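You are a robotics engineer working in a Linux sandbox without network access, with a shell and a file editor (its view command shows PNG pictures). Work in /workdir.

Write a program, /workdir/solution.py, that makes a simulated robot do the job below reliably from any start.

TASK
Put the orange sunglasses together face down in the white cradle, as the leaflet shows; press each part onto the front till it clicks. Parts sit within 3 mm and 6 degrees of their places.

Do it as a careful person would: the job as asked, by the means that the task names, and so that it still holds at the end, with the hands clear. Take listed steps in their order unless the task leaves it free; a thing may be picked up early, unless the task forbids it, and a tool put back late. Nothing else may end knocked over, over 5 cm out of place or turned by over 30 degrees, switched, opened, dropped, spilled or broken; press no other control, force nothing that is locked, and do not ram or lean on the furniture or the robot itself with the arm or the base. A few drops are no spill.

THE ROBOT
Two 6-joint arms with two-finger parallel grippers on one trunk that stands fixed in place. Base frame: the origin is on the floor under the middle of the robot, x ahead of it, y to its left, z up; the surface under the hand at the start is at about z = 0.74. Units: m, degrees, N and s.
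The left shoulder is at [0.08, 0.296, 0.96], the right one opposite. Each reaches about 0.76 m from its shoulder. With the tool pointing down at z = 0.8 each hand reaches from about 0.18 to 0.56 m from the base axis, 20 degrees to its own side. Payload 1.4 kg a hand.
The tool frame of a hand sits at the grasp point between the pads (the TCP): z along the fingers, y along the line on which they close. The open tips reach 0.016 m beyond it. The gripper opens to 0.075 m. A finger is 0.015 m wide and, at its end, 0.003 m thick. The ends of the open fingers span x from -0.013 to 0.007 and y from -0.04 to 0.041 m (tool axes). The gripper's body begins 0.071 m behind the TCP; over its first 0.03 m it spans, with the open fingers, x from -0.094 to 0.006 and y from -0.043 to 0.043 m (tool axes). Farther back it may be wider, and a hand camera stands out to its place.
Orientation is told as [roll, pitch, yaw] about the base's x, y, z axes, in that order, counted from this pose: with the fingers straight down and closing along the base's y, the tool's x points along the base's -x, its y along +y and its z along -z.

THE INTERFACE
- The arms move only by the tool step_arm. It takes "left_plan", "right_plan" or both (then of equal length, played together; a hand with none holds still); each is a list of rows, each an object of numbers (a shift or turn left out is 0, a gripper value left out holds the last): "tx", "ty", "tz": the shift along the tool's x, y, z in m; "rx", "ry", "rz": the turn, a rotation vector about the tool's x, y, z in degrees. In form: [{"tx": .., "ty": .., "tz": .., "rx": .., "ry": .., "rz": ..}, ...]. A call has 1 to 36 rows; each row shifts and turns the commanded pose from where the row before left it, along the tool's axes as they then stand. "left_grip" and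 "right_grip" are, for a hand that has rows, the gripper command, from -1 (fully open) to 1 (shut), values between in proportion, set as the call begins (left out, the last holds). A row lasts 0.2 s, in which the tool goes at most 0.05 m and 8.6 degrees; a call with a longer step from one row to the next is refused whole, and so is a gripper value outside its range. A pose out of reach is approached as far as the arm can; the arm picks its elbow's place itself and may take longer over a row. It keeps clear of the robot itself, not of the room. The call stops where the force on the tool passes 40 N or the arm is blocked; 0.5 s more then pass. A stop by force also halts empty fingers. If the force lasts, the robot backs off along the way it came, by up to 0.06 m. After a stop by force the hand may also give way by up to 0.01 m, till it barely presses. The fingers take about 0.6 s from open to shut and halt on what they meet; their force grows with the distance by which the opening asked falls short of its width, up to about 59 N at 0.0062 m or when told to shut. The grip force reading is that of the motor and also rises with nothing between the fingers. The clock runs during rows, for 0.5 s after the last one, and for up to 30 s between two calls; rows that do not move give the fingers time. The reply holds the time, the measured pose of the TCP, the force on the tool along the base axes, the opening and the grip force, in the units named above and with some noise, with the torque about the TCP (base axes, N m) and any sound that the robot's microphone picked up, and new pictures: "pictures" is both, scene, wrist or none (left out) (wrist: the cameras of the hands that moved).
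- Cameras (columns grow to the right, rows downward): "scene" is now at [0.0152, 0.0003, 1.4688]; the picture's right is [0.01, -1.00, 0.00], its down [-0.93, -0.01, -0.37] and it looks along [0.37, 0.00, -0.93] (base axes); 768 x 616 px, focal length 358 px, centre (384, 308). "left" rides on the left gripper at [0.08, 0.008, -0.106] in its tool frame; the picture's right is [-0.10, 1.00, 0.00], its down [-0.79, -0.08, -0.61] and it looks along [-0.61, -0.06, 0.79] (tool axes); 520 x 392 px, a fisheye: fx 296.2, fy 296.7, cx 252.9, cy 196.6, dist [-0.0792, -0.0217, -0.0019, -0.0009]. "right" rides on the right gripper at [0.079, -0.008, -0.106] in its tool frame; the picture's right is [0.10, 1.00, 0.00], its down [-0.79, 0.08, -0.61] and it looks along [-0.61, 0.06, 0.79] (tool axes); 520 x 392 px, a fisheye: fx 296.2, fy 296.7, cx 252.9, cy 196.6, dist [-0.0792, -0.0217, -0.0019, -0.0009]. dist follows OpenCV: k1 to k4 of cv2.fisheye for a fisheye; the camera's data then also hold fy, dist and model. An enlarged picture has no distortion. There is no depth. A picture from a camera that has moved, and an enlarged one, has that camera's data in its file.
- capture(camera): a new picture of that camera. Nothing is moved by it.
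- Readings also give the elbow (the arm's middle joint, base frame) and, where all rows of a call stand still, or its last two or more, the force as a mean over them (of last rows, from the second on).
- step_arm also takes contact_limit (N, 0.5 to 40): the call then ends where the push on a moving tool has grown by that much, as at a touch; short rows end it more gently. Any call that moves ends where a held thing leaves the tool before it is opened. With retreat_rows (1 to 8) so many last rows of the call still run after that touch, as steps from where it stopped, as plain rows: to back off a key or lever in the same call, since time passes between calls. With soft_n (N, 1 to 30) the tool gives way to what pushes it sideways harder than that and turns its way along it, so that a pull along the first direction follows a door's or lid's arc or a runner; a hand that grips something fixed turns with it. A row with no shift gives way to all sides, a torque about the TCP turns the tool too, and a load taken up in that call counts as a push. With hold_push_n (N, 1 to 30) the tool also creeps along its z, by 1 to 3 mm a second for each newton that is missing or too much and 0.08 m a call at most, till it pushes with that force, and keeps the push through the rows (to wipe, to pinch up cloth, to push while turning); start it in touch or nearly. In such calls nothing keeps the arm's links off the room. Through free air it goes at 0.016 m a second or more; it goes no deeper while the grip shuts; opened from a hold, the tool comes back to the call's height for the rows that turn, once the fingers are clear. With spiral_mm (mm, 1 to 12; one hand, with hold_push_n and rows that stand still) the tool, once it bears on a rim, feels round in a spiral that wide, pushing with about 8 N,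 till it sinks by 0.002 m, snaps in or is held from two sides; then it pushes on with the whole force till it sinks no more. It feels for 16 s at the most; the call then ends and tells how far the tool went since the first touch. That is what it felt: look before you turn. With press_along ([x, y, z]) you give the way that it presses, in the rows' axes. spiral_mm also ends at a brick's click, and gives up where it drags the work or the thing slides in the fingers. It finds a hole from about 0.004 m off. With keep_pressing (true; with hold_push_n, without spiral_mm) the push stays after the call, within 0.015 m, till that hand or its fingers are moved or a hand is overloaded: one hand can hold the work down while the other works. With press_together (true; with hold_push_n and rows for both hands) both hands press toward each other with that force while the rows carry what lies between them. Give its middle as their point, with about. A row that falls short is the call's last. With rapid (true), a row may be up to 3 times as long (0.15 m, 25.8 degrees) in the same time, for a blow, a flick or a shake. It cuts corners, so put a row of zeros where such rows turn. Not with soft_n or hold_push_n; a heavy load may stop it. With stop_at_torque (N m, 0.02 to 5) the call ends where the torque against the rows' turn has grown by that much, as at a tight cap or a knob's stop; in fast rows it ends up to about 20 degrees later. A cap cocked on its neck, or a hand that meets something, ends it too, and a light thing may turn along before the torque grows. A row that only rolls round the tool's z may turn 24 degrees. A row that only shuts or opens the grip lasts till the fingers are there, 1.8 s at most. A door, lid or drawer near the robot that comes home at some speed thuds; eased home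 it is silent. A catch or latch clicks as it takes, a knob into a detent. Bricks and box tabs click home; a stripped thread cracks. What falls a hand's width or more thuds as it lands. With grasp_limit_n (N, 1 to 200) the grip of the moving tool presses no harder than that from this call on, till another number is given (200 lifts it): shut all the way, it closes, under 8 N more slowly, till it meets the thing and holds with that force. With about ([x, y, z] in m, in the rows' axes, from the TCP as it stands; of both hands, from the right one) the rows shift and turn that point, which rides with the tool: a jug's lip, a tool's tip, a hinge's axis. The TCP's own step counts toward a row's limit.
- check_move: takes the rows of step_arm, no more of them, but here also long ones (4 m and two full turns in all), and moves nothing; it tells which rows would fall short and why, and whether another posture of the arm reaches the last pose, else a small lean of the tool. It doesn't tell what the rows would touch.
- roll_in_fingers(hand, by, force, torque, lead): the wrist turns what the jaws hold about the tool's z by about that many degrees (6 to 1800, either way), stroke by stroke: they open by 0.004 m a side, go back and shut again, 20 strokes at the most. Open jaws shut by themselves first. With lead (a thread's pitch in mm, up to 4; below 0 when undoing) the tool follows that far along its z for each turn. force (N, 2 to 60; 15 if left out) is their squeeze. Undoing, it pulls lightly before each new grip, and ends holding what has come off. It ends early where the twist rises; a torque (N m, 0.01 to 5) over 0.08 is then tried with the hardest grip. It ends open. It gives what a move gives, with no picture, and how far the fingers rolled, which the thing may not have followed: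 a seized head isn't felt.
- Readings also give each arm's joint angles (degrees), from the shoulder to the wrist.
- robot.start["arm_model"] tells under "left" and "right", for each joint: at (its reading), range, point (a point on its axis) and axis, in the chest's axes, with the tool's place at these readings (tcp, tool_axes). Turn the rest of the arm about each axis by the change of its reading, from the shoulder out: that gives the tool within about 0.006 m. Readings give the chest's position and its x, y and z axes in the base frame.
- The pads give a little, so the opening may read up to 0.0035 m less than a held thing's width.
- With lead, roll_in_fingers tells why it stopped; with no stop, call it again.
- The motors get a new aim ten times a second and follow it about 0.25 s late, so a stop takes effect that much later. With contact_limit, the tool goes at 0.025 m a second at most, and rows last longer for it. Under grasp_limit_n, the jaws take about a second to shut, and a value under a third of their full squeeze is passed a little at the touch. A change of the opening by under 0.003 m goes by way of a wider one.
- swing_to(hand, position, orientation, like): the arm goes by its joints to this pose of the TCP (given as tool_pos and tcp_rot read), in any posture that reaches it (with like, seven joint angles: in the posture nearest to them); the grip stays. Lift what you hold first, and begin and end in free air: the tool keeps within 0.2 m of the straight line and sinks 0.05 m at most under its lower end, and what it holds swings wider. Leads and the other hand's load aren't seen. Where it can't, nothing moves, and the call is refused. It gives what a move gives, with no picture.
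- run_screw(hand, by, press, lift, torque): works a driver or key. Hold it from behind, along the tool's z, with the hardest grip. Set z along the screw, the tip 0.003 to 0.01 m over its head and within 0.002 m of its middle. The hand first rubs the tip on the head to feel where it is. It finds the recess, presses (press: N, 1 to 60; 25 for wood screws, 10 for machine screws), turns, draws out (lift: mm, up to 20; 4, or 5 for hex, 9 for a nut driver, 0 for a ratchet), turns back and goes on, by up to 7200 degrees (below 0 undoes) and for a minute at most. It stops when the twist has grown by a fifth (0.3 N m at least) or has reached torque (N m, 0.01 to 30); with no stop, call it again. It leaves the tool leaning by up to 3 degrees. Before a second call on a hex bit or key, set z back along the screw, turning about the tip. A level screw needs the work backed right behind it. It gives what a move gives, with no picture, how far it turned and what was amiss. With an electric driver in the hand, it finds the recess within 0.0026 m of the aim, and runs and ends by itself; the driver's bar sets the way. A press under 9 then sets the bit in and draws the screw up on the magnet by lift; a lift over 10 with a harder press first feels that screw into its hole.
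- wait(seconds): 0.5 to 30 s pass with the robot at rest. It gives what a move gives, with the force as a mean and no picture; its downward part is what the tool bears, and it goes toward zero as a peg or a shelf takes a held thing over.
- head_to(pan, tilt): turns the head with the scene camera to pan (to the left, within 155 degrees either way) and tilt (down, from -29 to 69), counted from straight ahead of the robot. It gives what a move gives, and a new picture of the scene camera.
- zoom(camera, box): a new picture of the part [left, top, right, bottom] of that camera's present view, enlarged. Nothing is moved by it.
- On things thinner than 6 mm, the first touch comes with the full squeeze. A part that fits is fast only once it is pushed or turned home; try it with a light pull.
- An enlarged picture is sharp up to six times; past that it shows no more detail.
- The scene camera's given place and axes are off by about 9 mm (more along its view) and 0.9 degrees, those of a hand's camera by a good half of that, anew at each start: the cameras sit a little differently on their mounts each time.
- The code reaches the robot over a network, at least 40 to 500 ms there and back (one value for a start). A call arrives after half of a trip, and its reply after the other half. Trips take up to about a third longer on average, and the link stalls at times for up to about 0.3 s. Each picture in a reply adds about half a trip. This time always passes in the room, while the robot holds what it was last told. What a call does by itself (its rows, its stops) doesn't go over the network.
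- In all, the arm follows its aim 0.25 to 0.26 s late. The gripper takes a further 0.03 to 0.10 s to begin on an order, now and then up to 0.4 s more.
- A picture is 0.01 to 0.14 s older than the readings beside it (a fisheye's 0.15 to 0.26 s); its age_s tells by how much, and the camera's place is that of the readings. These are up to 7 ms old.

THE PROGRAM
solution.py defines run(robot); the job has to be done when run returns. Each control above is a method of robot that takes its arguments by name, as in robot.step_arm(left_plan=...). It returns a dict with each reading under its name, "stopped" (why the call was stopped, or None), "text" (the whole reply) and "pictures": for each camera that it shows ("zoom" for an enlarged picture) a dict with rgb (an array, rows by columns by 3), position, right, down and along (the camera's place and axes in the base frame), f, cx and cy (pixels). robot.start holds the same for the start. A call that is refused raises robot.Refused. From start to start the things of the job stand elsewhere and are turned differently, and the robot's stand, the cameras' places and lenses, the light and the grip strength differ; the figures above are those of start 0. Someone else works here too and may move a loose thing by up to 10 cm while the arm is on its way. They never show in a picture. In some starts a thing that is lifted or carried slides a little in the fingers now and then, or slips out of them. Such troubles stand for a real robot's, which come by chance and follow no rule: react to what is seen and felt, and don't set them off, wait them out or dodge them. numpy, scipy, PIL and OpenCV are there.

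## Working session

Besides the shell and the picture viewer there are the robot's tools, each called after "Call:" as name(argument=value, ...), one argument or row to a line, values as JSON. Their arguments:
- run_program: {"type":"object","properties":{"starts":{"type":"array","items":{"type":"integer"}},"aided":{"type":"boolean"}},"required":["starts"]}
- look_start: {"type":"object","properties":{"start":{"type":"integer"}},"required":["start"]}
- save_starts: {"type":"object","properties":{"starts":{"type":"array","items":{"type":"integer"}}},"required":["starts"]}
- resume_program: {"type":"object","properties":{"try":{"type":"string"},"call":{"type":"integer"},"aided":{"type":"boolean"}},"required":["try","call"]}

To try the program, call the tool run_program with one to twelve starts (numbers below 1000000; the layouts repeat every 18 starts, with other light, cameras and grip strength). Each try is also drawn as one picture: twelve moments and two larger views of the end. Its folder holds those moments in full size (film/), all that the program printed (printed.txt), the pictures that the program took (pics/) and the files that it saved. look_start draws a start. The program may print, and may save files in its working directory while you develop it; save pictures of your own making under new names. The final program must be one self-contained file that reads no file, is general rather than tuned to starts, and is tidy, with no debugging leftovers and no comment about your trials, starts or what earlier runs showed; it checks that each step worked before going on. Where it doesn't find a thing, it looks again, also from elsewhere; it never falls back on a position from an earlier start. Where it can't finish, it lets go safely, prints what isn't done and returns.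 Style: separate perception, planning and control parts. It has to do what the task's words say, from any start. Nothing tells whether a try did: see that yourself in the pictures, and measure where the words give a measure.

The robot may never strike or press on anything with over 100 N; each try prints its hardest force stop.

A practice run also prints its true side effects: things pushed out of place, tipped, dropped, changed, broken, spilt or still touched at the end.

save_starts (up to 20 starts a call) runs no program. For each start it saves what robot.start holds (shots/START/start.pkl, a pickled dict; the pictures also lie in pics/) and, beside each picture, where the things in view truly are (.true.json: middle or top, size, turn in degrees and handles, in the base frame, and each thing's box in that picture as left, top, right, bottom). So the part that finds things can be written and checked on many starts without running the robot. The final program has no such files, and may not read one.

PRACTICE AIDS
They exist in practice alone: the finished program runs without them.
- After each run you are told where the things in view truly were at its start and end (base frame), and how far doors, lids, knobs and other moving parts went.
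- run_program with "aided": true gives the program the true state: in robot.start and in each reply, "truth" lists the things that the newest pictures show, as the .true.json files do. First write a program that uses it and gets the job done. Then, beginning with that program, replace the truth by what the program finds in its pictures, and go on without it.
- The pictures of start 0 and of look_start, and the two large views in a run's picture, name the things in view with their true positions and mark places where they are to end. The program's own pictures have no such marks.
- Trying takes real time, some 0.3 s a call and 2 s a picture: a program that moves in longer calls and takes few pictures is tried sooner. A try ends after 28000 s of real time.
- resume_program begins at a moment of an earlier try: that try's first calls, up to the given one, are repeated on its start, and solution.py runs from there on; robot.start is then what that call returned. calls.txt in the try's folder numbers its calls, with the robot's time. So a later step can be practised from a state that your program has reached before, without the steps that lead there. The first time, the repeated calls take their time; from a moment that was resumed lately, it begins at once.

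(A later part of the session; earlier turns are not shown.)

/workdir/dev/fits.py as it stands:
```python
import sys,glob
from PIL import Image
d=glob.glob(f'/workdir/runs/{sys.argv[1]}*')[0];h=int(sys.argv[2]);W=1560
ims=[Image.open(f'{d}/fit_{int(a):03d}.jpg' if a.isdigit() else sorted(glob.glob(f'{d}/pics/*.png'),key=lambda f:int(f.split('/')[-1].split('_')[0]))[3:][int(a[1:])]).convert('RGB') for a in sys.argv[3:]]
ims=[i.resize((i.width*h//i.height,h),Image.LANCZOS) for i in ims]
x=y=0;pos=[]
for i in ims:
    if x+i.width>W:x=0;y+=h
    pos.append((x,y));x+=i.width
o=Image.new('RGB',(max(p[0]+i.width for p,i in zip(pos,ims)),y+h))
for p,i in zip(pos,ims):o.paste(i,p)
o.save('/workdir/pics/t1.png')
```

Call:
run_program(
  starts=[2026,2027,2028,2029,2030,2031,2032,2033,2034,2035,2036,2037],
)

```text
start 2026: the program ran to its end; ended at 625 s after 312 calls; force stops 0; side effects: none; picture: runs/045_start2026/film.png
truly, at the start (base frame, m): frame front middle [0.578, 0.262, 0.771], turned -72.0 degrees; sun lens middle [0.434, 0.251, 0.766], turned -76.0 degrees; sun lens middle [0.455, 0.164, 0.766], turned -76.0 degrees; nose pad middle [0.495, -0.347, 0.746], turned 16.0 degrees; brow bar middle [0.383, -0.209, 0.746], turned -134.0 degrees; temple arm middle [0.602, -0.173, 0.82], turned -84.0 degrees; temple arm middle [0.609, -0.233, 0.82], turned -84.0 degrees; temple holder middle [0.614, -0.202, 0.75], turned -84.0 degrees; lens holder middle [0.445, 0.207, 0.752], turned -76.0 degrees; head block middle [0.467, 0.75, 0.766], turned -90.0 degrees; frame rest middle [0.575, 0.261, 0.752], turned -72.0 degrees; temple bar middle [0.535, 0.73, 0.748], turned -90.0 degrees
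truly, at the end (base frame, m): frame front middle [0.51, 0.001, 0.769], turned -90.0 degrees; sun lens middle [0.507, -0.034, 0.767], turned -89.0 degrees; sun lens middle [0.507, 0.035, 0.767], turned -89.0 degrees; nose pad middle [0.512, 0.001, 0.773], turned -89.0 degrees; brow bar middle [0.533, 0.001, 0.773], turned -90.0 degrees; temple arm middle [0.513, 0.068, 0.836], turned -90.0 degrees; temple arm middle [0.513, -0.067, 0.836], turned -90.0 degrees; head block middle [0.467, 0.75, 0.766], turned -90.0 degrees; lens holder middle [0.445, 0.207, 0.752], turned -76.0 degrees; tier beam middle [0.412, 0.829, 0.752], turned -90.0 degrees; temple bar middle [0.535, 0.73, 0.748], turned -90.0 degrees

start 2027: the program ran to its end; ended at 620 s after 324 calls; force stops 0; side effects: none; picture: runs/045_start2027/film.png
truly, at the start (base frame, m): frame front middle [0.528, 0.248, 0.771], turned -90.0 degrees; sun lens middle [0.424, 0.413, 0.766], turned -99.0 degrees; sun lens middle [0.41, 0.324, 0.766], turned -99.0 degrees; nose pad middle [0.554, 0.13, 0.746], turned 43.0 degrees; brow bar middle [0.322, 0.237, 0.746], turned -169.0 degrees; temple arm middle [0.498, -0.07, 0.82], turned -108.0 degrees; temple arm middle [0.479, -0.127, 0.82], turned -108.0 degrees; lens holder middle [0.417, 0.369, 0.752], turned -99.0 degrees; frame rest middle [0.525, 0.248, 0.752], turned -90.0 degrees; temple holder middle [0.497, -0.102, 0.75], turned -108.0 degrees
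truly, at the end (base frame, m): frame front middle [0.41, 0.101, 0.769], turned -91.0 degrees; sun lens middle [0.407, 0.066, 0.767], turned 90.0 degrees; sun lens middle [0.407, 0.135, 0.767], turned -91.0 degrees; nose pad middle [0.412, 0.101, 0.773], turned -90.0 degrees; brow bar middle [0.433, 0.1, 0.773], turned 89.0 degrees; temple arm middle [0.414, 0.168, 0.836], turned -90.0 degrees; temple arm middle [0.412, 0.033, 0.836], turned -91.0 degrees; lens holder middle [0.417, 0.369, 0.752], turned -99.0 degrees

start 2028: the program ran to its end; ended at 646 s after 336 calls; force stops 0; side effects: none; picture: runs/045_start2028/film.png
truly, at the start (base frame, m): frame front middle [0.446, 0.255, 0.771], turned -122.0 degrees; sun lens middle [0.277, 0.285, 0.766], turned -94.0 degrees; sun lens middle [0.271, 0.195, 0.766], turned -94.0 degrees; nose pad middle [0.22, -0.011, 0.746], turned 178.0 degrees; brow bar middle [0.476, -0.071, 0.746], turned -128.0 degrees; temple arm middle [0.37, -0.153, 0.82], turned -86.0 degrees; temple arm middle [0.374, -0.213, 0.82], turned -86.0 degrees; lens holder middle [0.274, 0.24, 0.752], turned -94.0 degrees; frame rest middle [0.443, 0.256, 0.752], turned -122.0 degrees; temple holder middle [0.381, -0.182, 0.75], turned -86.0 degrees; leaflet middle [0.659, 0.125, 0.873], turned -95.0 degrees
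truly, at the end (base frame, m): frame front middle [0.36, 0.049, 0.769], turned -90.0 degrees; sun lens middle [0.357, 0.015, 0.767], turned -90.0 degrees; sun lens middle [0.358, 0.084, 0.767], turned -91.0 degrees; nose pad middle [0.363, 0.049, 0.773], turned -90.0 degrees; brow bar middle [0.383, 0.049, 0.773], turned -90.0 degrees; temple arm middle [0.364, 0.117, 0.836], turned -90.0 degrees; temple arm middle [0.363, -0.018, 0.836], turned -91.0 degrees; lens holder middle [0.274, 0.24, 0.752], turned -94.0 degrees; head block middle [0.317, 0.8, 0.766], turned -90.0 degrees; frame rest middle [0.443, 0.256, 0.752], turned -122.0 degrees; temple bar middle [0.385, 0.78, 0.748], turned -90.0 degrees; temple holder middle [0.381, -0.182, 0.75], turned -86.0 degrees; temple bar middle [0.439, 0.78, 0.748], turned -90.0 degrees; temple bar middle [0.493, 0.78, 0.748], turned -90.0 degrees

start 2029: the program ran to its end; ended at 755 s after 380 calls; force stops 0; side effects: none; picture: runs/045_start2029/film.png
truly, at the start (base frame, m): frame front middle [0.519, 0.207, 0.771], turned -80.0 degrees; sun lens middle [0.361, 0.191, 0.766], turned -127.0 degrees; sun lens middle [0.306, 0.119, 0.766], turned -127.0 degrees; nose pad middle [0.345, -0.06, 0.746], turned -49.0 degrees; brow bar middle [0.661, -0.301, 0.746], turned 27.0 degrees; temple arm middle [0.492, -0.185, 0.82], turned -100.0 degrees; temple arm middle [0.481, -0.244, 0.82], turned -100.0 degrees; lens holder middle [0.334, 0.155, 0.752], turned -127.0 degrees; head block middle [0.417, 0.75, 0.766], turned -90.0 degrees; temple holder middle [0.495, -0.216, 0.75], turned -100.0 degrees; frame rest middle [0.516, 0.207, 0.752], turned -80.0 degrees; temple bar middle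 [0.485, 0.73, 0.748], turned -90.0 degrees
truly, at the end (base frame, m): frame front middle [0.46, 0.0, 0.769], turned -91.0 degrees; sun lens middle [0.457, -0.034, 0.767], turned 88.0 degrees; sun lens middle [0.457, 0.035, 0.767], turned 89.0 degrees; nose pad middle [0.462, 0.0, 0.773], turned -90.0 degrees; brow bar middle [0.483, 0.0, 0.773], turned 89.0 degrees; temple arm middle [0.464, 0.068, 0.836], turned -91.0 degrees; temple arm middle [0.462, -0.067, 0.836], turned -90.0 degrees; temple bar middle [0.485, 0.73, 0.748], turned -90.0 degrees; tier beam middle [0.362, 0.829, 0.752], turned -90.0 degrees; lens holder middle [0.334, 0.155, 0.752], turned -127.0 degrees; temple holder middle [0.495, -0.216, 0.75], turned -100.0 degrees; temple bar middle [0.539, 0.73, 0.748], turned -90.0 degrees

start 2030: the program ran to its end; ended at 658 s after 338 calls; force stops 0; side effects: none; picture: runs/045_start2030/film.png
truly, at the start (base frame, m): frame front middle [0.463, 0.416, 0.771], turned -102.0 degrees; sun lens middle [0.277, 0.355, 0.766], turned -56.0 degrees; sun lens middle [0.327, 0.28, 0.766], turned -56.0 degrees; nose pad middle [0.254, 0.066, 0.746], turned -107.0 degrees; brow bar middle [0.3, -0.073, 0.746], turned 141.0 degrees; temple arm middle [0.445, -0.052, 0.82], turned -99.0 degrees; temple arm middle [0.436, -0.112, 0.82], turned -99.0 degrees; lens holder middle [0.302, 0.318, 0.752], turned -56.0 degrees; frame rest middle [0.46, 0.417, 0.752], turned -102.0 degrees; leaflet middle [0.698, 0.152, 0.873], turned -80.0 degrees; temple holder middle [0.45, -0.083, 0.75], turned -99.0 degrees
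truly, at the end (base frame, m): frame front middle [0.41, 0.15, 0.769], turned -90.0 degrees; sun lens middle [0.408, 0.116, 0.767], turned 91.0 degrees; sun lens middle [0.407, 0.185, 0.767], turned 90.0 degrees; nose pad middle [0.413, 0.15, 0.773], turned -90.0 degrees; brow bar middle [0.433, 0.151, 0.773], turned -90.0 degrees; temple arm middle [0.413, 0.218, 0.836], turned -89.0 degrees; temple arm middle [0.414, 0.083, 0.836], turned -90.0 degrees; lens holder middle [0.302, 0.318, 0.752], turned -56.0 degrees; frame rest middle [0.46, 0.417, 0.752], turned -102.0 degrees

start 2031: the program ran to its end; ended at 649 s after 316 calls; force stops 0; side effects: none; picture: runs/045_start2031/film.png
truly, at the start (base frame, m): frame front middle [0.537, 0.211, 0.771], turned -93.0 degrees; sun lens middle [0.391, 0.308, 0.766], turned -114.0 degrees; sun lens middle [0.354, 0.225, 0.766], turned -114.0 degrees; nose pad middle [0.323, 0.124, 0.746], turned 19.0 degrees; brow bar middle [0.295, -0.02, 0.746], turned -145.0 degrees; temple arm middle [0.499, -0.115, 0.82], turned -72.0 degrees; temple arm middle [0.517, -0.172, 0.82], turned -72.0 degrees; lens holder middle [0.373, 0.267, 0.752], turned -114.0 degrees; frame rest middle [0.534, 0.212, 0.752], turned -93.0 degrees; leaflet middle [0.713, 0.04, 0.873], turned -91.0 degrees; temple holder middle [0.516, -0.14, 0.75], turned -72.0 degrees
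truly, at the end (base frame, m): frame front middle [0.41, 0.05, 0.769], turned -90.0 degrees; sun lens middle [0.407, 0.016, 0.767], turned 91.0 degrees; sun lens middle [0.408, 0.085, 0.767], turned 90.0 degrees; nose pad middle [0.413, 0.051, 0.773], turned -90.0 degrees; brow bar middle [0.433, 0.05, 0.773], turned 90.0 degrees; temple arm middle [0.414, 0.118, 0.836], turned -91.0 degrees; temple arm middle [0.413, -0.017, 0.836], turned -91.0 degrees; lens holder middle [0.373, 0.267, 0.752], turned -114.0 degrees; temple bar middle [0.489, 0.78, 0.748], turned -90.0 degrees

start 2032: the program ran to its end; ended at 800 s after 264 calls; force stops 0; side effects: none; picture: runs/045_start2032/film.png
truly, at the start (base frame, m): frame front middle [0.508, 0.355, 0.771], turned -59.0 degrees; sun lens middle [0.325, 0.368, 0.766], turned -111.0 degrees; sun lens middle [0.292, 0.284, 0.766], turned -111.0 degrees; nose pad middle [0.473, 0.143, 0.746], turned 61.0 degrees; brow bar middle [0.302, 0.058, 0.746], turned -105.0 degrees; temple arm middle [0.34, -0.064, 0.82], turned -53.0 degrees; temple arm middle [0.375, -0.112, 0.82], turned -53.0 degrees; lens holder middle [0.308, 0.326, 0.752], turned -111.0 degrees; temple holder middle [0.365, -0.083, 0.75], turned -53.0 degrees; frame rest middle [0.505, 0.354, 0.752], turned -59.0 degrees; leaflet middle [0.706, 0.015, 0.873], turned -107.0 degrees
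truly, at the end (base frame, m): frame front middle [0.41, 0.101, 0.769], turned -90.0 degrees; sun lens middle [0.407, 0.066, 0.767], turned 90.0 degrees; sun lens middle [0.408, 0.135, 0.767], turned 89.0 degrees; nose pad middle [0.473, 0.143, 0.746], turned 61.0 degrees; brow bar middle [0.302, 0.058, 0.746], turned -105.0 degrees; temple arm middle [0.34, -0.064, 0.82], turned -53.0 degrees; temple arm middle [0.375, -0.112, 0.82], turned -53.0 degrees; lens holder middle [0.308, 0.326, 0.752], turned -111.0 degrees; frame rest middle [0.505, 0.354, 0.752], turned -59.0 degrees; head block middle [0.367, 0.85, 0.766], turned -90.0 degrees

start 2033: the program ran to its end; ended at 685 s after 327 calls; force stops 0; side effects: none; picture: runs/045_start2033/film.png
truly, at the start (base frame, m): frame front middle [0.406, 0.312, 0.771], turned -98.0 degrees; sun lens middle [0.246, 0.35, 0.766], turned -64.0 degrees; sun lens middle [0.285, 0.268, 0.766], turned -64.0 degrees; nose pad middle [0.276, -0.032, 0.746], turned 0.0 degrees; brow bar middle [0.208, -0.241, 0.746], turned -147.0 degrees; temple arm middle [0.41, -0.127, 0.82], turned -117.0 degrees; temple arm middle [0.383, -0.18, 0.82], turned -117.0 degrees; temple holder middle [0.404, -0.158, 0.75], turned -117.0 degrees; lens holder middle [0.266, 0.309, 0.752], turned -64.0 degrees; frame rest middle [0.403, 0.313, 0.752], turned -98.0 degrees; leaflet middle [0.651, 0.031, 0.873], turned -102.0 degrees
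truly, at the end (base frame, m): frame front middle [0.36, 0.1, 0.769], turned -90.0 degrees; sun lens middle [0.357, 0.065, 0.767], turned -91.0 degrees; sun lens middle [0.357, 0.134, 0.767], turned -91.0 degrees; nose pad middle [0.362, 0.1, 0.773], turned -90.0 degrees; brow bar middle [0.383, 0.1, 0.773], turned -91.0 degrees; temple arm middle [0.363, 0.167, 0.836], turned -91.0 degrees; temple arm middle [0.363, 0.032, 0.836], turned -90.0 degrees; lens holder middle [0.266, 0.309, 0.752], turned -64.0 degrees; frame rest middle [0.403, 0.313, 0.752], turned -99.0 degrees; head block middle [0.317, 0.85, 0.766], turned -90.0 degrees; temple holder middle [0.404, -0.158, 0.75], turned -117.0 degrees

start 2034: the program ran to its end; ended at 693 s after 350 calls; force stops 0; side effects: none; picture: runs/045_start2034/film.png
truly, at the start (base frame, m): frame front middle [0.533, 0.283, 0.771], turned -83.0 degrees; sun lens middle [0.328, 0.321, 0.766], turned -62.0 degrees; sun lens middle [0.371, 0.242, 0.766], turned -62.0 degrees; nose pad middle [0.365, -0.057, 0.746], turned 61.0 degrees; brow bar middle [0.561, 0.12, 0.746], turned 107.0 degrees; temple arm middle [0.478, -0.18, 0.82], turned -94.0 degrees; temple arm middle [0.474, -0.24, 0.82], turned -94.0 degrees; lens holder middle [0.349, 0.281, 0.752], turned -62.0 degrees; frame rest middle [0.53, 0.283, 0.752], turned -83.0 degrees; temple holder middle [0.485, -0.21, 0.75], turned -94.0 degrees
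truly, at the end (base frame, m): frame front middle [0.461, 0.051, 0.769], turned -90.0 degrees; sun lens middle [0.458, 0.016, 0.767], turned -90.0 degrees; sun lens middle [0.458, 0.085, 0.767], turned -88.0 degrees; nose pad middle [0.463, 0.051, 0.773], turned -91.0 degrees; brow bar middle [0.484, 0.051, 0.773], turned 90.0 degrees; temple arm middle [0.464, 0.118, 0.836], turned -89.0 degrees; temple arm middle [0.464, -0.017, 0.836], turned -90.0 degrees; lens holder middle [0.349, 0.281, 0.752], turned -62.0 degrees; temple holder middle [0.485, -0.21, 0.75], turned -94.0 degrees; frame rest middle [0.53, 0.283, 0.752], turned -83.0 degrees; temple bar middle [0.485, 0.78, 0.748], turned -90.0 degrees

start 2035: the program ran to its end; ended at 885 s after 404 calls; force stops 0; side effects: none; picture: runs/045_start2035/film.png
truly, at the start (base frame, m): frame front middle [0.438, 0.137, 0.771], turned -70.0 degrees; sun lens middle [0.233, 0.176, 0.766], turned -97.0 degrees; sun lens middle [0.222, 0.087, 0.766], turned -97.0 degrees; nose pad middle [0.359, -0.325, 0.746], turned 134.0 degrees; brow bar middle [0.248, -0.066, 0.746], turned -55.0 degrees; temple arm middle [0.453, -0.165, 0.82], turned -82.0 degrees; temple arm middle [0.461, -0.224, 0.82], turned -82.0 degrees; temple holder middle [0.466, -0.193, 0.75], turned -82.0 degrees; lens holder middle [0.227, 0.132, 0.752], turned -97.0 degrees; frame rest middle [0.435, 0.136, 0.752], turned -70.0 degrees; leaflet middle [0.671, -0.031, 0.873], turned -85.0 degrees
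truly, at the end (base frame, m): frame front middle [0.36, -0.049, 0.769], turned -90.0 degrees; sun lens middle [0.357, -0.084, 0.767], turned -90.0 degrees; sun lens middle [0.357, -0.015, 0.767], turned -89.0 degrees; nose pad middle [0.362, -0.049, 0.773], turned -90.0 degrees; brow bar middle [0.383, -0.049, 0.773], turned 90.0 degrees; temple arm middle [0.363, 0.018, 0.836], turned -90.0 degrees; temple arm middle [0.363, -0.117, 0.836], turned -90.0 degrees; head block middle [0.317, 0.7, 0.766], turned -90.0 degrees; temple bar middle [0.385, 0.68, 0.748], turned -90.0 degrees; temple bar middle [0.439, 0.68, 0.748], turned -90.0 degrees; tier beam middle [0.262, 0.779, 0.752], turned -90.0 degrees; temple bar middle [0.493, 0.68, 0.748], turned -90.0 degrees; tier beam middle [0.262, 0.837, 0.752], turned -90.0 degrees; lens holder middle [0.227, 0.132, 0.752], turned -96.0 degrees; temple holder middle [0.466, -0.193, 0.75], turned -82.0 degrees; grooved bar middle [0.385, 0.855, 0.747], turned -90.0 degrees

start 2036: the program ran to its end; ended at 560 s after 302 calls; force stops 0; side effects: none; picture: runs/045_start2036/film.png
truly, at the start (base frame, m): frame front middle [0.532, 0.232, 0.771], turned -104.0 degrees; sun lens middle [0.298, 0.231, 0.766], turned -73.0 degrees; sun lens middle [0.324, 0.145, 0.766], turned -73.0 degrees; nose pad middle [0.314, -0.27, 0.746], turned -41.0 degrees; brow bar middle [0.466, -0.303, 0.746], turned -3.0 degrees; temple arm middle [0.536, -0.155, 0.82], turned -97.0 degrees; temple arm middle [0.529, -0.214, 0.82], turned -97.0 degrees; lens holder middle [0.311, 0.188, 0.752], turned -73.0 degrees; head block middle [0.417, 0.75, 0.766], turned -90.0 degrees; frame rest middle [0.529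, 0.233, 0.752], turned -104.0 degrees; temple bar middle [0.485, 0.73, 0.748], turned -90.0 degrees
truly, at the end (base frame, m): frame front middle [0.46, 0.001, 0.769], turned -90.0 degrees; sun lens middle [0.457, -0.034, 0.767], turned -89.0 degrees; sun lens middle [0.457, 0.035, 0.767], turned -91.0 degrees; nose pad middle [0.462, 0.001, 0.773], turned -90.0 degrees; brow bar middle [0.483, 0.001, 0.773], turned 90.0 degrees; temple arm middle [0.463, 0.068, 0.836], turned -89.0 degrees; temple arm middle [0.464, -0.067, 0.836], turned -90.0 degrees; lens holder middle [0.311, 0.188, 0.752], turned -73.0 degrees; temple bar middle [0.485, 0.73, 0.748], turned -90.0 degrees; temple bar middle [0.539, 0.73, 0.748], turned -90.0 degrees

start 2037: the program ran to its end; ended at 858 s after 452 calls; force stops 0; side effects: none; picture: runs/045_start2037/film.png
truly, at the start (base frame, m): frame front middle [0.532, 0.377, 0.771], turned -62.0 degrees; sun lens middle [0.375, 0.278, 0.766], turned -107.0 degrees; sun lens middle [0.349, 0.192, 0.766], turned -107.0 degrees; nose pad middle [0.554, 0.219, 0.746], turned 28.0 degrees; brow bar middle [0.349, -0.092, 0.746], turned 49.0 degrees; temple arm middle [0.437, -0.075, 0.82], turned -59.0 degrees; temple arm middle [0.469, -0.126, 0.82], turned -59.0 degrees; lens holder middle [0.362, 0.235, 0.752], turned -107.0 degrees; temple holder middle [0.461, -0.096, 0.75], turned -59.0 degrees; frame rest middle [0.529, 0.376, 0.752], turned -62.0 degrees
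truly, at the end (base frame, m): frame front middle [0.46, 0.101, 0.769], turned -90.0 degrees; sun lens middle [0.457, 0.067, 0.767], turned 90.0 degrees; sun lens middle [0.457, 0.136, 0.767], turned 90.0 degrees; nose pad middle [0.462, 0.101, 0.773], turned -90.0 degrees; brow bar middle [0.483, 0.101, 0.773], turned 90.0 degrees; temple arm middle [0.463, 0.169, 0.836], turned -90.0 degrees; temple arm middle [0.463, 0.034, 0.836], turned -90.0 degrees; lens holder middle [0.362, 0.235, 0.752], turned -107.0 degrees; frame rest middle [0.529, 0.376, 0.752], turned -62.0 degrees
```

```bash
cd /workdir; python3 dev/brief.py 045 | cut -c1-520
```

```text
##### 045_start2026
 [32 f15] front left 20 0 17 : sssL(-0.1,0.7,1.3)  2x(-0.5,1.1,7.5) 1x(-0.5,1.1,2.1) G-0.1 5x(0.2,-0.5,4.5) D1.6 1x(0.1,0.,0.5) front ['0.1', '-1.2'] 
 [71 f46] right lens left 25 -90 29 : sssL(0.,-0.1,-0.1)  4x(-0.7,0.3,5.8) D1.2 F4 P9! H0.5 
 [107 f83] left lens left 20 -90 15 : sssL(0.,-0.1,0.4)  3x(0.3,-0.1,5.) D1.4 F3 P9! H0.8 
 [142 f114] nose pad right 20 0 24 : ssS-3.2 ssL(0.1,1.4,1.1)  2x(0.2,0.9,10.6) 1x(-0.7,2.1,4.5) G1.3 2x(-0.1,-0.2,8.8) D0.8! H0.3 
 [180 f150] brow bar right 35 90 27 : sssL(-1.,-0.1,-0.1)  4x(0.5,0.6,8.5) 1x(-0.3,1.3,3.6) G2.2 2x(-0.2,-0.,7.4) D1.2 1x(0.3,-0.6,0.7) H1.0 check [-0.1 -0.7 -0.2] True 
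 [220 f206] left temple right 40 0 29 : sssL(0.1,2.2,1.2)  1x(2.,2.,14.4)  1x(2.1,2.6,10.6) G-1.6  6x(-0.5,-0.4,12.) D-1.2 1x(-0.2,0.9,1.) P4 P10! H1.0 
 [267 f263] right temple right 20 0 20 : ssssL(-0.2,-1.4,0.6)  2x(-0.7,0.3,14.1)  1x(-0.6,-0.1,10.3) G-1.3  3x(0.3,-0.5,10.2) D0.5 1x(-0.2,0.1,3.7) P2 P9! H0.1 check [ 0.4  0.4 -0.1] True 
##### 045_start2027
 [33 f16] front left 5 0 4 : sssL(-0.,-0.,0.6)  2x(0.6,1.4,7.8) 1x(0.5,1.3,1.9) G0.1 1x(-0.3,-0.1,3.8) D1.9 1x(-0.6,-0.3,1.) front ['-0.5', '-0.'] 
 [64 f39] right lens left 0 -90 0 : sssL(0.9,0.,1.1)  4x(0.4,0.4,5.7) D2.4 F4 P9! H0.4 
 [102 f74] left lens left 0 -90 0 : sssL(0.4,-0.,-0.2)  3x(0.1,-0.3,4.7) D0.6 F4 P10! H1.1 
 [137 f105] nose pad left 15 180 25 (334.4,-79.2,740.0 yaw 120.0: ssS-1.8 sssL(-0.1,-1.1,1.5) 
 [160 f111] nose pad left 0 0 0 : ssS1.7 ssL(-0.,-1.2,0.8)  1x(1.,-0.6,13.2) 1x(1.,-1.9,4.4) G1.4 1x(0.1,-0.1,6.1) D1.3! H0.2 
 [194 f139] brow bar left 0 -90 0 : sssL(1.2,-0.1,-0.6)  3x(0.8,0.1,10.8) 1x(0.6,0.,4.1) G1.7 2x(-0.2,-0.1,8.2) D0.7! H2.2 check [-1.  -0.4 -0.2] True 
 [232 f184] left temple left 35 0 27 : sssL(0.,0.3,-0.1)  1x(-0.2,2.7,16.8)  1x(-0.6,4.2,8.5) G0.5  6x(-0.8,-0.6,10.8) D0.3 1x(-0.5,0.6,2.8) P3 P15! H0.3 
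 [280 f241] right temple right 20 0 14 : sssL(-0.1,0.3,-1.6)  2x(0.7,0.1,16.2)  1x(1.7,-1.1,10.6) G-1.6  3x(0.1,-0.5,10.6) D2.0 1x(0.,-0.1,4.6) P1 P9! H1.4 check [ 0.8  0.1 -0.4] True 
##### 045_start2028
 [34 f15] front left 0 0 0 : sssL(-0.1,-0.2,-0.)  2x(-0.2,0.1,8.2) 1x(-0.2,0.1,2.1) G-0.1 3x(0.1,0.5,3.9) D1.0 1x(-0.4,0.8,-0.2) front ['-0.4', '0.4'] 
 [68 f42] right lens left 0 -90 0 : sssL(-0.1,-0.1,0.1)  3x(-0.1,0.,4.7) D1.4 F5 P10! H0.4 
 [103 f73] left lens left 0 -90 0 : sssL(0.6,-0.1,-0.)  2x(0.1,-0.3,4.5) D1.1 F3! H1.1 
 [134 f100] nose pad left 0 0 35 (471.2,53.6,740.0 yaw -30.0: ssS2.1 ssL(1.1,-4.6,-2.6) 
 [155 f107] nose pad left 0 0 0 : ssS-2.8 sssL(-0.,1.,1.2)  1x(0.8,-0.1,12.) 1x(0.8,-0.9,4.) G1.8 1x(0.,0.5,7.9) D0.9! H0.1 
 [191 f136] brow bar right 10 90 7 : sssL(-1.4,-0.1,1.)  4x(0.4,-0.4,10.) 1x(0.9,-0.3,4.3) G1.5 3x(-0.4,0.4,7.3) D4.8 1x(-0.6,0.7,5.3) L(1.3,1.6,5.1) 3x(-0.1,0.3,9.9) 1x(-0.3,0.7,6.7) G-0.9 3x(-0.,0.5,8.6) D0.8! H2.9 check [ 0.9 -0.8 -0.1] True 
 [251 f221] left temple right 30 0 22 : sssL(-0.4,-1.4,0.1)  1x(0.7,2.3,12.7)  1x(2.,2.1,11.5) G-2.5  5x(-0.4,0.3,11.9) D1.0 1x(-0.4,0.1,3.8) P1 P4! H1.3 
 [296 f274] right temple right 10 0 7 : sssL(-0.7,-0.3,-1.)  1x(-1.,2.6,13.4)  1x(-0.6,2.3,9.9) G-0.9  2x(0.2,0.3,11.9) D0.0 1x(-0.8,-0.4,3.) P3 P11! H1.3 check [ 0.7  0.3 -0.3] True 
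##### 045_start2029
 [33 f15] front left 15 0 10 : sssL(-0.,0.1,-0.5)  2x(-0.6,0.5,7.5) 1x(0.4,0.9,2.3) G-0.3 2x(-0.3,-0.4,4.6) D0.6 1x(0.3,0.3,-0.9) front ['0.2', '-0.3'] 
 [67 f40] right lens left 20 -90 17 : sssL(0.4,-0.,0.9)  4x(-0.,-0.6,5.7) D2.0 F4 P9! H0.6 
 [105 f75] left lens left 10 -90 7 : sssL(1.,-0.,-0.2)  3x(0.,-0.9,5.2) ** [128 f98] the lens slipped out of the fingers 
 [134 f99] left lens left 10 -90 7 : sssL(1.6,-0.1,1.)  4x(0.3,0.5,3.8) D1.7 F3 P10! H0.7 
 [171 f138] nose pad right 15 0 12 : ssS-2.4 sssL(0.1,0.3,0.4)  2x(-0.3,-0.5,11.3) 1x(-0.1,-0.2,3.8) G2.0 6x(0.7,-0.4,8.1) D0.7! H0.1 
 [218 f193] brow bar right 30 -90 48 (324.0,-12.0,740.0 yaw 60.0: sssssL(2.3,0.1,2.7) 
 [237 f199] brow bar right 20 90 17 : sssL(-0.6,0.,1.)  6x(0.1,0.1,10.4) 1x(0.3,-0.3,4.5) G1.3 2x(0.1,0.4,9.6) D0.4! H1.4 check [ 0.1  0.2 -0.6] True 
 [280 f255] left temple right 35 0 24 : ssssL(-0.2,-0.7,-0.7)  2x(-0.1,1.2,16.3)  1x(0.4,1.4,10.) G-1.0  7x(0.,0.8,13.3) D-1.0 1x(0.2,0.5,0.7) P7! H0.9 
 [331 f321] right temple right 15 0 10 : sssL(0.,-0.3,-0.9)  2x(0.7,-0.5,14.1)  1x(0.5,-0.4,10.6) G-1.6  2x(0.2,-0.,11.9) D3.9 1x(1.9,-1.8,7.3)  2x(0.2,0.3,11.7) D0.2 1x(-0.1,-0.1,2.8) P4 P10! H0.6 check [ 0.6 -0.6 -0.6] True 
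##### 045_start2030
 [32 f15] front left 0 0 0 : sssL(-0.,-1.5,-0.2)  2x(0.4,-0.3,7.1) 1x(0.3,-0.3,2.1) G-0.1 3x(0.2,-0.1,4.7) D0.3 1x(-0.5,-0.1,-0.6) front ['-0.5', '-0.4'] 
 [66 f42] right lens left 0 -90 0 : sssL(1.3,-0.,1.1)  3x(-0.2,0.5,5.5) D2.2 F4 P10! H0.3 
 [104 f73] left lens left 0 90 0 : sssL(-0.6,0.,0.6)  3x(0.2,-0.4,5.3) D1.6 F5! H0.5 
 [139 f104] nose pad left -10 0 26 (350.4,-19.2,740.0 yaw 120.0: ssS2.7 ssL(-0.1,2.6,-4.8) 
 [160 f111] nose pad left 0 0 0 : ssS2.1 sssL(0.1,0.3,0.4) L(0.1,0.9,-1.8) 2x(0.2,0.1,10.5) 1x(-0.2,-0.5,2.1) G3.7 4x(0.1,0.1,8.1) D1.0! H0.5 
 [203 f156] brow bar left 5 90 4 : sssL(0.6,0.,1.3)  3x(0.3,0.8,10.2) 1x(-0.2,0.2,4.4) G1.4 2x(-0.,0.2,8.5) D0.5! H4.4 check [ 0.1 -1.1  0.1] True 
 [242 f200] left temple left 25 0 19 : ssssL(-0.3,-2.9,-0.2)  1x(-0.,2.2,17.2) L(-0.3,-2.9,-3.6) 1x(-0.1,5.,7.4) G1.6  4x(-0.3,0.2,10.7) D0.2 1x(0.2,0.7,2.7) P1 P11! H0.6 
 [288 f250] right temple right 30 0 21 : sssL(-0.1,0.3,-0.4)  1x(-0.9,1.4,12.8)  1x(-0.1,1.,10.) G-1.0  2x(0.4,-0.4,12.7) D3.9 1x(1.8,-0.6,7.3)  3x(0.1,-0.3,10.7) D1.1 1x(-0.2,0.2,3.9) P2 P10! H0.3 check [0.9 0.3 0. ] True 
##### 045_start2031
 [32 f15] front left 10 0 7 : sssL(-0.1,0.8,0.9)  2x(-0.5,0.8,6.) 1x(-0.3,0.8,2.1) G-0.1 3x(-0.,-0.3,4.6) D0.5 1x(-0.5,-0.,-0.4) front ['-0.5', '-0.4'] 
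 [66 f42] right lens left 0 -90 0 : sssL(-0.5,0.,0.5)  3x(0.1,-0.1,5.7) D1.2 F2! H0.7 
 [100 f73] left lens left 0 -90 0 : sssL(0.1,-0.,0.9)  3x(0.1,0.3,4.5) D1.8 F2! H1.3 
 [134 f106] nose pad right 15 0 12 : ssS-0.1 ** [143 f109] the nose pad is not where it was 
 [149 f110] nose pad right 15 0 12 : ssS-0.1 ssL(0.1,1.5,0.7)  2x(1.3,-0.2,9.) 1x(0.8,0.4,4.8) G1.0 2x(0.3,0.4,9.7) D0.4! H0.1 
 [184 f146] brow bar left 0 -90 2 : sssL(0.5,0.,-0.2)  3x(0.7,0.8,11.7) 1x(0.7,1.1,4.2) G1.6 3x(-0.2,-0.2,8.1) D0.9! H1.6 check [-1.1 -0.1 -0.4] True 
 [226 f194] left temple right 40 0 29 : ssssL(-0.3,0.7,-1.)  1x(2.5,1.,12.1)  1x(1.8,2.8,9.9) G-0.9  4x(0.7,-0.1,10.7) D1.0 1x(-0.2,0.6,3.7) P1 P6! H0.4 
 [272 f244] right temple right 10 0 14 : ssssL(-0.3,-2.7,0.7)  1x(1.4,2.5,13.2)  1x(1.3,2.9,9.8) G-0.8  3x(0.5,-0.4,9.6) D1.7 1x(-0.6,-0.,4.6) P1 P8! H0.5 check [ 0.4  0.  -0.2] True 
##### 045_start2032
 [33 f16] front left 0 0 0 : sssL(-0.1,-0.3,-0.1)  2x(-0.3,0.3,6.9) 1x(-0.7,-0.5,2.1) G-0.1 1x(0.2,-0.2,3.6) D0.0 1x(0.1,0.1,-1.) front ['-1.', '-0.1'] 
 [63 f39] right lens left 0 -90 0 : sssL(0.2,-0.,0.5)  4x(0.2,-0.5,5.) D1.4 F2! H0.6 
 [98 f76] left lens left 0 -90 0 : sssL(-0.5,-0.1,0.9)  2x(-0.2,0.2,4.9) D1.6 F3! H1.6 
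 [132 f107] nose pad left 0 180 23 (292.8,134.4,740.0 yaw 150.0: ssS-2.0 ** [142 f110] the nose pad is not where it was 
 [154 f116] nose pad left 0 180 32 (294.4,140.8,740.0 yaw 120.0: ss** [162 f118] something keeps the fingers from the nose pad 
 [168 f119] nose pad left 0 180 47 (298.4,140.8,740.0 yaw 120.0: ssS-1.5 s** [179 f123] the nose pad is not where it was 
 [186 f125] nose pad left 0 180 56 (294.4,140.8,740.0 yaw 120.0: ss** [194 f127] something keeps the fingers from the nose pad 
 [200 f128] nose pad left 0 180 71 (284.8,138.4,740.0 yaw 150.0: ssS-2.0 ** [210 f131] the nose pad is not where it was 
 [216 f132] nose pad right 30 180 91 (280.8,138.4,740.0 yaw 150.0: s** [224 f134] the nose pad is not where it was 
 [233 f137] nose pad left 0 180 95 (302.4,140.8,740.0 yaw 120.0: ssS-2.1 s** [245 f141] the nose pad is not where it was 
 [252 f143] nose pad left 0 180 95 (302.4,140.8,740.0 yaw 120.0: ss** [260 f145] something keeps the fingers from the nose pad 
   Stopped, as something keeps the fingers from the nose pad. Not fitted: nose pad, brow bar, left temple, right temple.
##### 045_start2033
 [33 f15] front left 0 0 0 : sssL(-0.1,0.7,0.5)  2x(0.2,-0.1,6.4) 1x(-0.2,-0.6,2.) G-0.0 1x(0.2,-0.2,3.4) D0.8 1x(0.3,0.5,-0.5) front ['0.2', '0.2'] 
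 [63 f38] right lens left 0 -90 0 : sssL(-0.3,-0.1,1.8)  4x(-0.3,0.4,3.8) D2.6 F5! H0.5 
 [100 f73] left lens left 0 -90 0 : ssssL(0.,-0.,0.8)  3x(-0.1,-0.6,5.) D1.4 F4 P14! H0.9 
 [136 f107] nose pad right 15 0 11 : ssS-2.2 sssL(0.1,-0.,0.3)  2x(-1.1,-0.,10.1) 1x(-1.1,0.2,4.3) G1.5 5x(-0.1,0.2,7.6) D0.6! H0.6 
 [181 f162] brow bar left 40 90 70 (276.0,-88.0,740.0 yaw 60.0: sssL(0.3,0.6,-1.2) 
 [199 f168] brow bar left 0 -90 0 : sssL(-0.7,-0.2,1.1)  2x(-0.,-0.3,10.8) 1x(-0.1,0.4,5.3) G0.5 5x(0.7,-0.4,9.3) D0.4! H2.7 check [-0.8 -1.  -0.1] True 
 [241 f221] left temple left 30 0 21 : ssssL(-0.3,0.8,-1.7)  2x(0.4,-1.,14.) L(-0.2,0.8,-5.6) 1x(0.9,4.1,6.6) G2.4  3x(0.4,-0.3,11.4) D-0.7 1x(-0.2,0.6,2.) P7! H0.3 
 [285 f272] right temple right 10 0 7 : sssL(-0.3,0.3,-1.4)  1x(-2.3,1.8,15.6)  1x(-1.5,0.9,8.4) G0.6  4x(-0.3,-0.2,11.3) D0.0 1x(-0.2,-0.7,2.8) P2! H1.1 check [ 0.9 -0.1  0. ] True 
##### 045_start2034
 [33 f20] front left 10 0 7 : sssL(-0.,0.3,1.3)  2x(0.1,0.8,6.9) 1x(-0.,0.6,2.1) G-0.1 6x(-0.6,0.6,2.8) D1.3 1x(-1.,0.5,0.3) front ['-0.2', '0.1'] 
 [74 f53] right lens left 10 -90 9 : sssL(0.5,-0.1,-0.2)  3x(-0.2,-0.1,4.2) D1.2 F3 P8! H0.5 
 [108 f84] left lens left 0 -90 0 : sssL(1.6,-0.,0.5)  7x(-0.,-0.6,4.2) D1.2 F4! H0.9 
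 [149 f133] nose pad right 0 180 25 (334.4,12.8,740.0 yaw 120.0: ssS-3.1 ssL(-0.2,-2.1,0.6) 
 [171 f138] nose pad left 10 0 7 : ** [174 f139] the nose pad is not where it was 
 [180 f140] nose pad left 10 0 7 : ssS-0.9 ssL(-0.2,0.3,-0.)  2x(1.,1.,11.8) 1x(0.3,0.6,4.5) G1.3 2x(-0.2,-0.4,8.3) D1.5 1x(-0.4,-0.3,1.2) F2 P10! H0.4 
 [224 f184] brow bar left 25 -90 21 : sssL(3.,-0.4,-0.9)  3x(-0.1,-0.1,9.6) 1x(0.5,0.8,2.2) G3.6 3x(0.4,-0.4,9.5) D1.0! H2.8 check [ 0.7 -0.4  0.1] True 
 [265 f232] left temple right 50 0 35 : sssL(0.1,1.2,1.2)  1x(1.7,-0.9,12.8)  1x(0.7,2.1,10.3) G-1.3  2x(0.3,-0.4,11.6) D-0.9 1x(0.7,2.3,0.8) P2! H2.6 
 [303 f273] right temple right 20 0 14 : sssL(-0.2,0.6,-0.7)  2x(0.2,-0.5,14.)  1x(-0.1,-0.1,11.2) G-2.2  4x(-0.2,-0.3,10.2) D2.6 1x(-0.8,0.7,5.7) P1 P4! H1.2 check [ 0.3  1.  -0. ] True 
##### 045_start2035
 [32 f15] front left 0 0 0 : sssL(-0.,0.,1.5)  1x(-1.3,-0.1,8.7) 1x(-1.1,-0.5,2.3) G-0.3 3x(-0.1,-0.5,3.5) D2.5 1x(-0.,0.,1.8)  4x(-0.3,0.3,4.5) D1.4 1x(-0.3,0.8,0.5) front ['-0.2', '-0.'] 
 [77 f51] right lens left -10 0 29 (480.0,-52.0,740.0 yaw 120.0: sssL(0.1,0.2,0.4) 
 [95 f55] right lens right 0 90 0 : sssL(0.,-0.,0.5)  4x(0.1,-0.3,4.) D1.7 F4! H0.7 
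 [134 f90] left lens left -15 0 30 (316.0,212.0,740.0 yaw 0.0: sssL(0.1,-0.2,0.5) 
 [152 f94] left lens left 0 -90 0 : sssL(-0.1,-0.1,0.1)  3x(0.2,0.3,4.2) D1.3 F4 P11! H0.9 
 [187 f127] nose pad right 0 180 18 (360.0,-233.6,740.0 yaw 0.0: ssS-1.1 ssL(0.1,-3.1,1.) 
 [210 f132] nose pad right 0 0 0 : ssS-0.8 ssL(-0.,2.1,-2.9)  2x(-0.2,-0.7,10.8) 1x(-1.1,-0.9,1.6) G4.2 1x(-0.2,-0.3,7.6) D0.9! H0.2 
 [246 f166] brow bar right 0 90 18 (344.0,-260.0,740.0 yaw 90.0: sssL(0.6,-0.1,1.7) 
 [265 f170] brow bar right 0 90 0 : sssL(0.,-0.,1.) ** [276 f174] the brow bar slipped out of the fingers 
 [282 f175] brow bar right 0 90 0 : sssL(-0.6,-0.,0.6)  3x(-0.9,-0.7,10.6) 1x(-0.1,-0.7,3.6) G2.2 2x(-0.2,-0.1,7.6) D1.3 1x(0.3,-0.5,0.9) H0.7 check [-0.3 -0.2 -0.2] True 
 [325 f224] left temple right 10 0 7 : ssssL(-0.2,0.8,0.7)  1x(1.4,0.9,15.6)  1x(2.8,0.2,12.5) G-3.5  2x(-0.2,-0.5,11.6) D-0.1 1x(-0.6,0.4,2.3) P4! H1.6 
 [363 f266] right temple right 10 0 7 : ssssL(-0.1,-0.2,-2.5)  2x(1.3,-1.5,14.4)  1x(1.3,-1.3,14.2) G-5.2  2x(-0.2,-0.3,11.1) D-0.3 1x(-0.1,0.1,2.4) P4! H0.9 check [-0.1 -0.1 -0.3] True 
##### 045_start2036
 [34 f20] front left 10 0 7 : sssL(-0.,-1.7,-0.8)  2x(1.6,0.7,7.6) 1x(1.5,0.7,2.) G0.0 3x(0.4,-0.4,3.5) D0.3 1x(0.1,-0.5,-1.) front ['0.2', '-0.6'] 
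 [69 f47] right lens left 15 -90 13 : sssL(-0.4,-0.1,0.2)  3x(0.6,-0.3,4.4) D1.6 F2 P7! H0.4 
 [104 f78] left lens left 0 -90 3 : sssL(1.4,-0.1,0.2)  4x(-0.1,0.2,5.6) D1.3 F3 P11! H1.3 
 [140 f115] nose pad right 15 0 11 : ssS-2.6 sssL(-0.,-0.4,-0.)  2x(1.3,0.7,10.9) 1x(1.1,0.6,3.8) G2.0 3x(0.2,-0.2,7.9) D1.5 1x(-0.3,0.1,1.1) H0.3 
 [182 f160] brow bar right 20 90 17 : sssL(0.2,0.,1.6)  3x(0.,-0.5,10.2) 1x(-0.1,-0.2,4.2) G1.6 1x(-0.1,-0.3,7.3) D0.7 1x(0.2,-0.,0.8) H0.9 check [0.2 0.6 0.2] True 
 [219 f205] left temple right 35 0 24 : sssL(0.4,1.3,-0.6)  2x(-0.9,1.2,15.9)  1x(-1.1,1.7,11.) G-2.0  2x(-0.2,0.3,12.9) D-0.3 1x(0.1,0.5,1.7) P3 P7! H0.5 
 [261 f251] right temple right 15 0 10 : ssssL(0.1,-0.6,-1.2)  2x(-0.5,0.3,14.6)  1x(-0.8,0.3,9.5) G-0.5  2x(0.1,-0.,11.9) D-0.2 1x(-0.1,0.6,2.5) P7! H0.2 check [ 0.1 -0.3  0.2] True 
##### 045_start2037
 [33 f15] front left 5 0 4 : sssss** [45 f20] the fingers missed the front 
 [51 f21] front left 5 0 6 : sssL(-0.,-0.2,0.6)  2x(-0.6,-0.1,6.2) 1x(-0.5,0.,2.1) G-0.1 1x(0.1,-0.2,4.) D0.4 1x(0.1,0.3,-0.4) front ['-1.', '0.3'] 
 [82 f44] right lens left 0 -90 0 : sssL(1.2,0.,0.3)  3x(0.5,-0.,5.3) D1.5 F4 P9! H0.7 
 [117 f75] left lens left 0 -90 0 : sssL(-0.6,-0.,1.1)  2x(-0.,-0.3,4.) D2.0 F4 P9! H0.9 
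 [153 f102] nose pad left 5 180 22 (334.4,-11.2,740.0 yaw 120.0: ssS-0.8 ssL(0.3,1.6,0.3) 
 [175 f107] nose pad left 0 0 2 : ssS-1.0 ssL(0.,1.2,1.2)  2x(0.6,1.1,10.6) 1x(0.7,-0.2,3.7) G2.1 1x(0.4,0.2,8.3) D1.1! H0.5 
 [211 f139] brow bar left 0 -90 2 : sssL(1.,-0.1,0.5)  3x(0.8,0.4,11.6) 1x(1.,1.,4.4) G1.4 3x(0.2,-0.2,7.5) D1.5 1x(0.1,-0.1,1.5) F3! H2.4 check [ 0.  -0.8 -0. ] True 
 [259 f195] left temple right 55 0 47 : ssssL(0.1,-1.2,0.8)  1x(2.,1.1,16.6)  1x(1.4,2.7,8.6) G0.4  3x(-0.3,-0.,9.) D3.2 1x(-1.,-0.9,7.4)  8x(2.3,-0.7,8.2) D4.6 1x(0.8,0.7,8.1)  6x(0.9,0.,11.) D4.8 1x(-1.3,3.6,8.2)  4x(-0.2,0.,13.5) D0.5 1x(-0.3,0.3,2.9) P3! H3.4 
 [349 f328] right temple right 30 0 21 : sssL(-0.2,-1.9,-2.9)  1x(-1.2,1.7,13.1)  1x(-1.9,2.9,6.9) G2.1  8x(-2.4,1.1,13.7) D4.2 1x(-2.6,1.5,7.6)  8x(2.,0.6,11.) D3.8 1x(1.7,0.8,7.5)  6x(0.,0.6,12.5) D3.9 1x(-0.5,2.5,7.6)  5x(0.5,-0.7,9.3) D1.8 1x(-0.,-0.8,4.8) P2 P5! H0.4 check [ 0.2 -0.3 -0.1] True 
```

```bash
cd /workdir && sed -n '/== nose pad/,$p' runs/045_start2032/log.txt | cut -c1-200 | head -90; python3 dev/fits.py 045_start2032 390 107 108 109 110 117 118 120 121 122 123 133 134
```

```text
[132 f107 p63] == nose pad left lean 0 heading 180 cost 23 (292.8,134.4,740.0 yaw 150.0 tilt 0.0)
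[134 f108 p64] locate 0.47 120 (462.5,130.0,740.0 yaw 60.1 tilt 0.1)
[134 f108 p64] seen [ -1.8  -1.  -48.5   0.8   0.2  -1. ]
[137 f109 p65] locate 0.42 84 (461.3,129.4,739.9 yaw 60.2 tilt 0.1)
[137 f109 p65] seen [ -0.8   1.8 -15.    0.   -0.3  -0. ]
[139 f109 p65] land 0.5 [-2.0, 0.5, 1.8]
[140 f109 p65] land 2.0 [-4.8, 1.8, 5.8]
[141 f109 p65] land 4.0 [1.3, -0.8, 8.8]
[141 f109 p65] sounded -2.0
[142 f110 p66] locate 0.31 64 (461.5,129.6,737.9 yaw 59.9 tilt 0.0)
[142 f110 p66] TROUBLE the nose pad is not where it was
[152 f115 p72] found []
[154 f116 p74] found ['(468.3,127.8,740.0 yaw 60.9 tilt 0.0)']
[154 f116 p74] == nose pad left lean 0 heading 180 cost 32 (294.4,140.8,740.0 yaw 120.0 tilt 0.0)
[156 f117 p75] locate 0.55 118 (461.9,130.2,740.0 yaw 60.4 tilt 0.0)
[156 f117 p75] seen [ -5.8  -0.5 -50.6   0.4  -0.4   0.2]
[161 f118 p76] locate 0.55 111 (461.1,130.3,740.0 yaw 60.5 tilt 0.1)
[161 f118 p76] seen [ -1.5   1.3 -19.1   0.2   0.    0. ]
[162 f118 p76] TROUBLE something keeps the fingers from the nose pad
[168 f119 p78] found ['(468.3,127.8,740.0 yaw 60.8 tilt 0.0)']
[168 f119 p78] == nose pad left lean 0 heading 180 cost 47 (298.4,140.8,740.0 yaw 120.0 tilt 0.0)
[170 f120 p79] locate 0.54 132 (461.5,128.9,740.0 yaw 60.3 tilt 0.0)
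[170 f120 p79] seen [ -4.   -4.6 -51.8   0.9  -0.3   0.6]
[173 f121 p80] locate 0.39 83 (461.6,129.7,739.9 yaw 61.2 tilt 0.2)
[173 f121 p80] seen [ -0.4  -0.8 -15.3   0.2   0.1   0.9]
[175 f121 p80] land 0.3 [-4.7, 1.7, 1.2]
[176 f121 p80] land 2.0 [2.4, 0.0, 5.9]
[176 f121 p80] sounded -1.5
[177 f122 p81] locate 0.35 73 (461.7,129.6,738.5 yaw 59.6 tilt 0.0)
[177 f122 p81] seen [ 0.1  0.9  3.9  0.2  0.3 -1.7]
[179 f123 p82] locate 0.31 65 (461.9,129.8,738.5 yaw 60.1 tilt 0.1)
[179 f123 p82] TROUBLE the nose pad is not where it was
[186 f125 p85] found ['(468.4,127.8,740.0 yaw 60.7 tilt 0.0)']
[186 f125 p85] == nose pad left lean 0 heading 180 cost 56 (294.4,140.8,740.0 yaw 120.0 tilt 0.0)
[188 f126 p86] locate 0.58 123 (461.7,129.9,740.0 yaw 60.4 tilt 0.0)
[188 f126 p86] seen [ -5.7  -3.7 -52.6   0.8  -0.7   0.8]
[193 f127 p87] locate 0.55 111 (460.9,130.4,740.0 yaw 60.4 tilt 0.1)
[193 f127 p87] seen [ -1.1  -0.9 -18.7  -0.1   0.1  -0.3]
[194 f127 p87] TROUBLE something keeps the fingers from the nose pad
[200 f128 p89] found ['(457.0,131.8,740.0 yaw 61.1 tilt 0.0)']
[200 f128 p89] == nose pad left lean 0 heading 180 cost 71 (284.8,138.4,740.0 yaw 150.0 tilt 0.0)
[202 f129 p90] locate 0.56 136 (462.2,129.9,740.0 yaw 60.2 tilt 0.1)
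[202 f129 p90] seen [  7.1  -5.6 -50.7   0.7  -0.   -0.3]
[205 f130 p91] locate 0.42 92 (461.6,129.8,740.0 yaw 60.1 tilt 0.1)
[205 f130 p91] seen [  0.7   0.3 -15.1  -0.4   0.1  -0.1]
[207 f130 p91] land 0.4 [-2.4, 0.8, 1.1]
[208 f130 p91] land 1.7 [-5.7, 2.0, 6.4]
[209 f130 p91] land 3.9 [-3.0, 2.3, 9.3]
[209 f130 p91] sounded -2.0
[210 f131 p92] locate 0.33 63 (461.3,129.4,737.9 yaw 59.3 tilt 0.0)
[210 f131 p92] TROUBLE the nose pad is not where it was
[216 f132 p94] found ['(457.0,131.8,740.0 yaw 60.7 tilt 0.0)']
[216 f132 p94] == nose pad right lean 30 heading 180 cost 91 (280.8,138.4,740.0 yaw 150.0 tilt 0.0)
[219 f133 p95] locate 0.82 75 (461.8,127.7,740.0 yaw 59.8 tilt 0.1)
[219 f133 p95] seen [  0.1   2.9 -47.   -0.3  -0.1  -1.1]
[224 f134 p96] locate 0.7 33 (457.7,129.5,740.0 yaw 59.7 tilt 0.0)
[224 f134 p96] TROUBLE the nose pad is not where it was
[233 f137 p100] found ['(461.7,129.8,740.0 yaw 60.6 tilt 0.0)']
[233 f137 p100] == nose pad left lean 0 heading 180 cost 95 (302.4,140.8,740.0 yaw 120.0 tilt 0.0)
[235 f138 p101] locate 0.59 147 (462.5,129.8,740.0 yaw 60.1 tilt 0.0)
[235 f138 p101] seen [  1.3  -3.4 -51.6   0.4  -0.5   0.2]
[238 f139 p102] locate 0.37 79 (461.7,129.9,739.9 yaw 60.1 tilt 0.1)
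[238 f139 p102] seen [ -0.1   0.9 -15.7  -0.3   0.3   0.1]
[240 f139 p102] land 0.8 [-4.1, 1.9, 1.5]
[241 f139 p102] land 1.8 [-2.2, 0.0, 5.4]
[242 f139 p102] land 3.9 [0.2, -0.6, 10.0]
[242 f139 p102] sounded -2.1
[243 f140 p103] locate 0.36 68 (461.4,129.3,737.9 yaw 59.9 tilt 0.0)
[243 f140 p103] seen [-0.6  1.2  3.9  0.1 -0.3 -0.2]
[245 f141 p104] locate 0.33 63 (461.7,128.7,737.8 yaw 61.4 tilt 0.1)
[245 f141 p104] TROUBLE the nose pad is not where it was
[252 f143 p107] found ['(461.7,129.9,740.0 yaw 60.3 tilt 0.0)']
[252 f143 p107] == nose pad left lean 0 heading 180 cost 95 (302.4,140.8,740.0 yaw 120.0 tilt 0.0)
[254 f144 p108] locate 0.58 99 (461.5,130.4,740.0 yaw 60.9 tilt 0.1)
[254 f144 p108] seen [  2.8  -7.5 -50.1   1.    0.1   1.5]
[259 f145 p109] locate 0.52 104 (460.1,130.9,740.0 yaw 60.4 tilt 0.0)
[259 f145 p109] seen [ -2.2   1.1 -18.    0.    0.1  -0.6]
[260 f145 p109] TROUBLE something keeps the fingers from the nose pad
Stopped, as something keeps the fingers from the nose pad. Not fitted: nose pad, brow bar, left temple, right temple.
```

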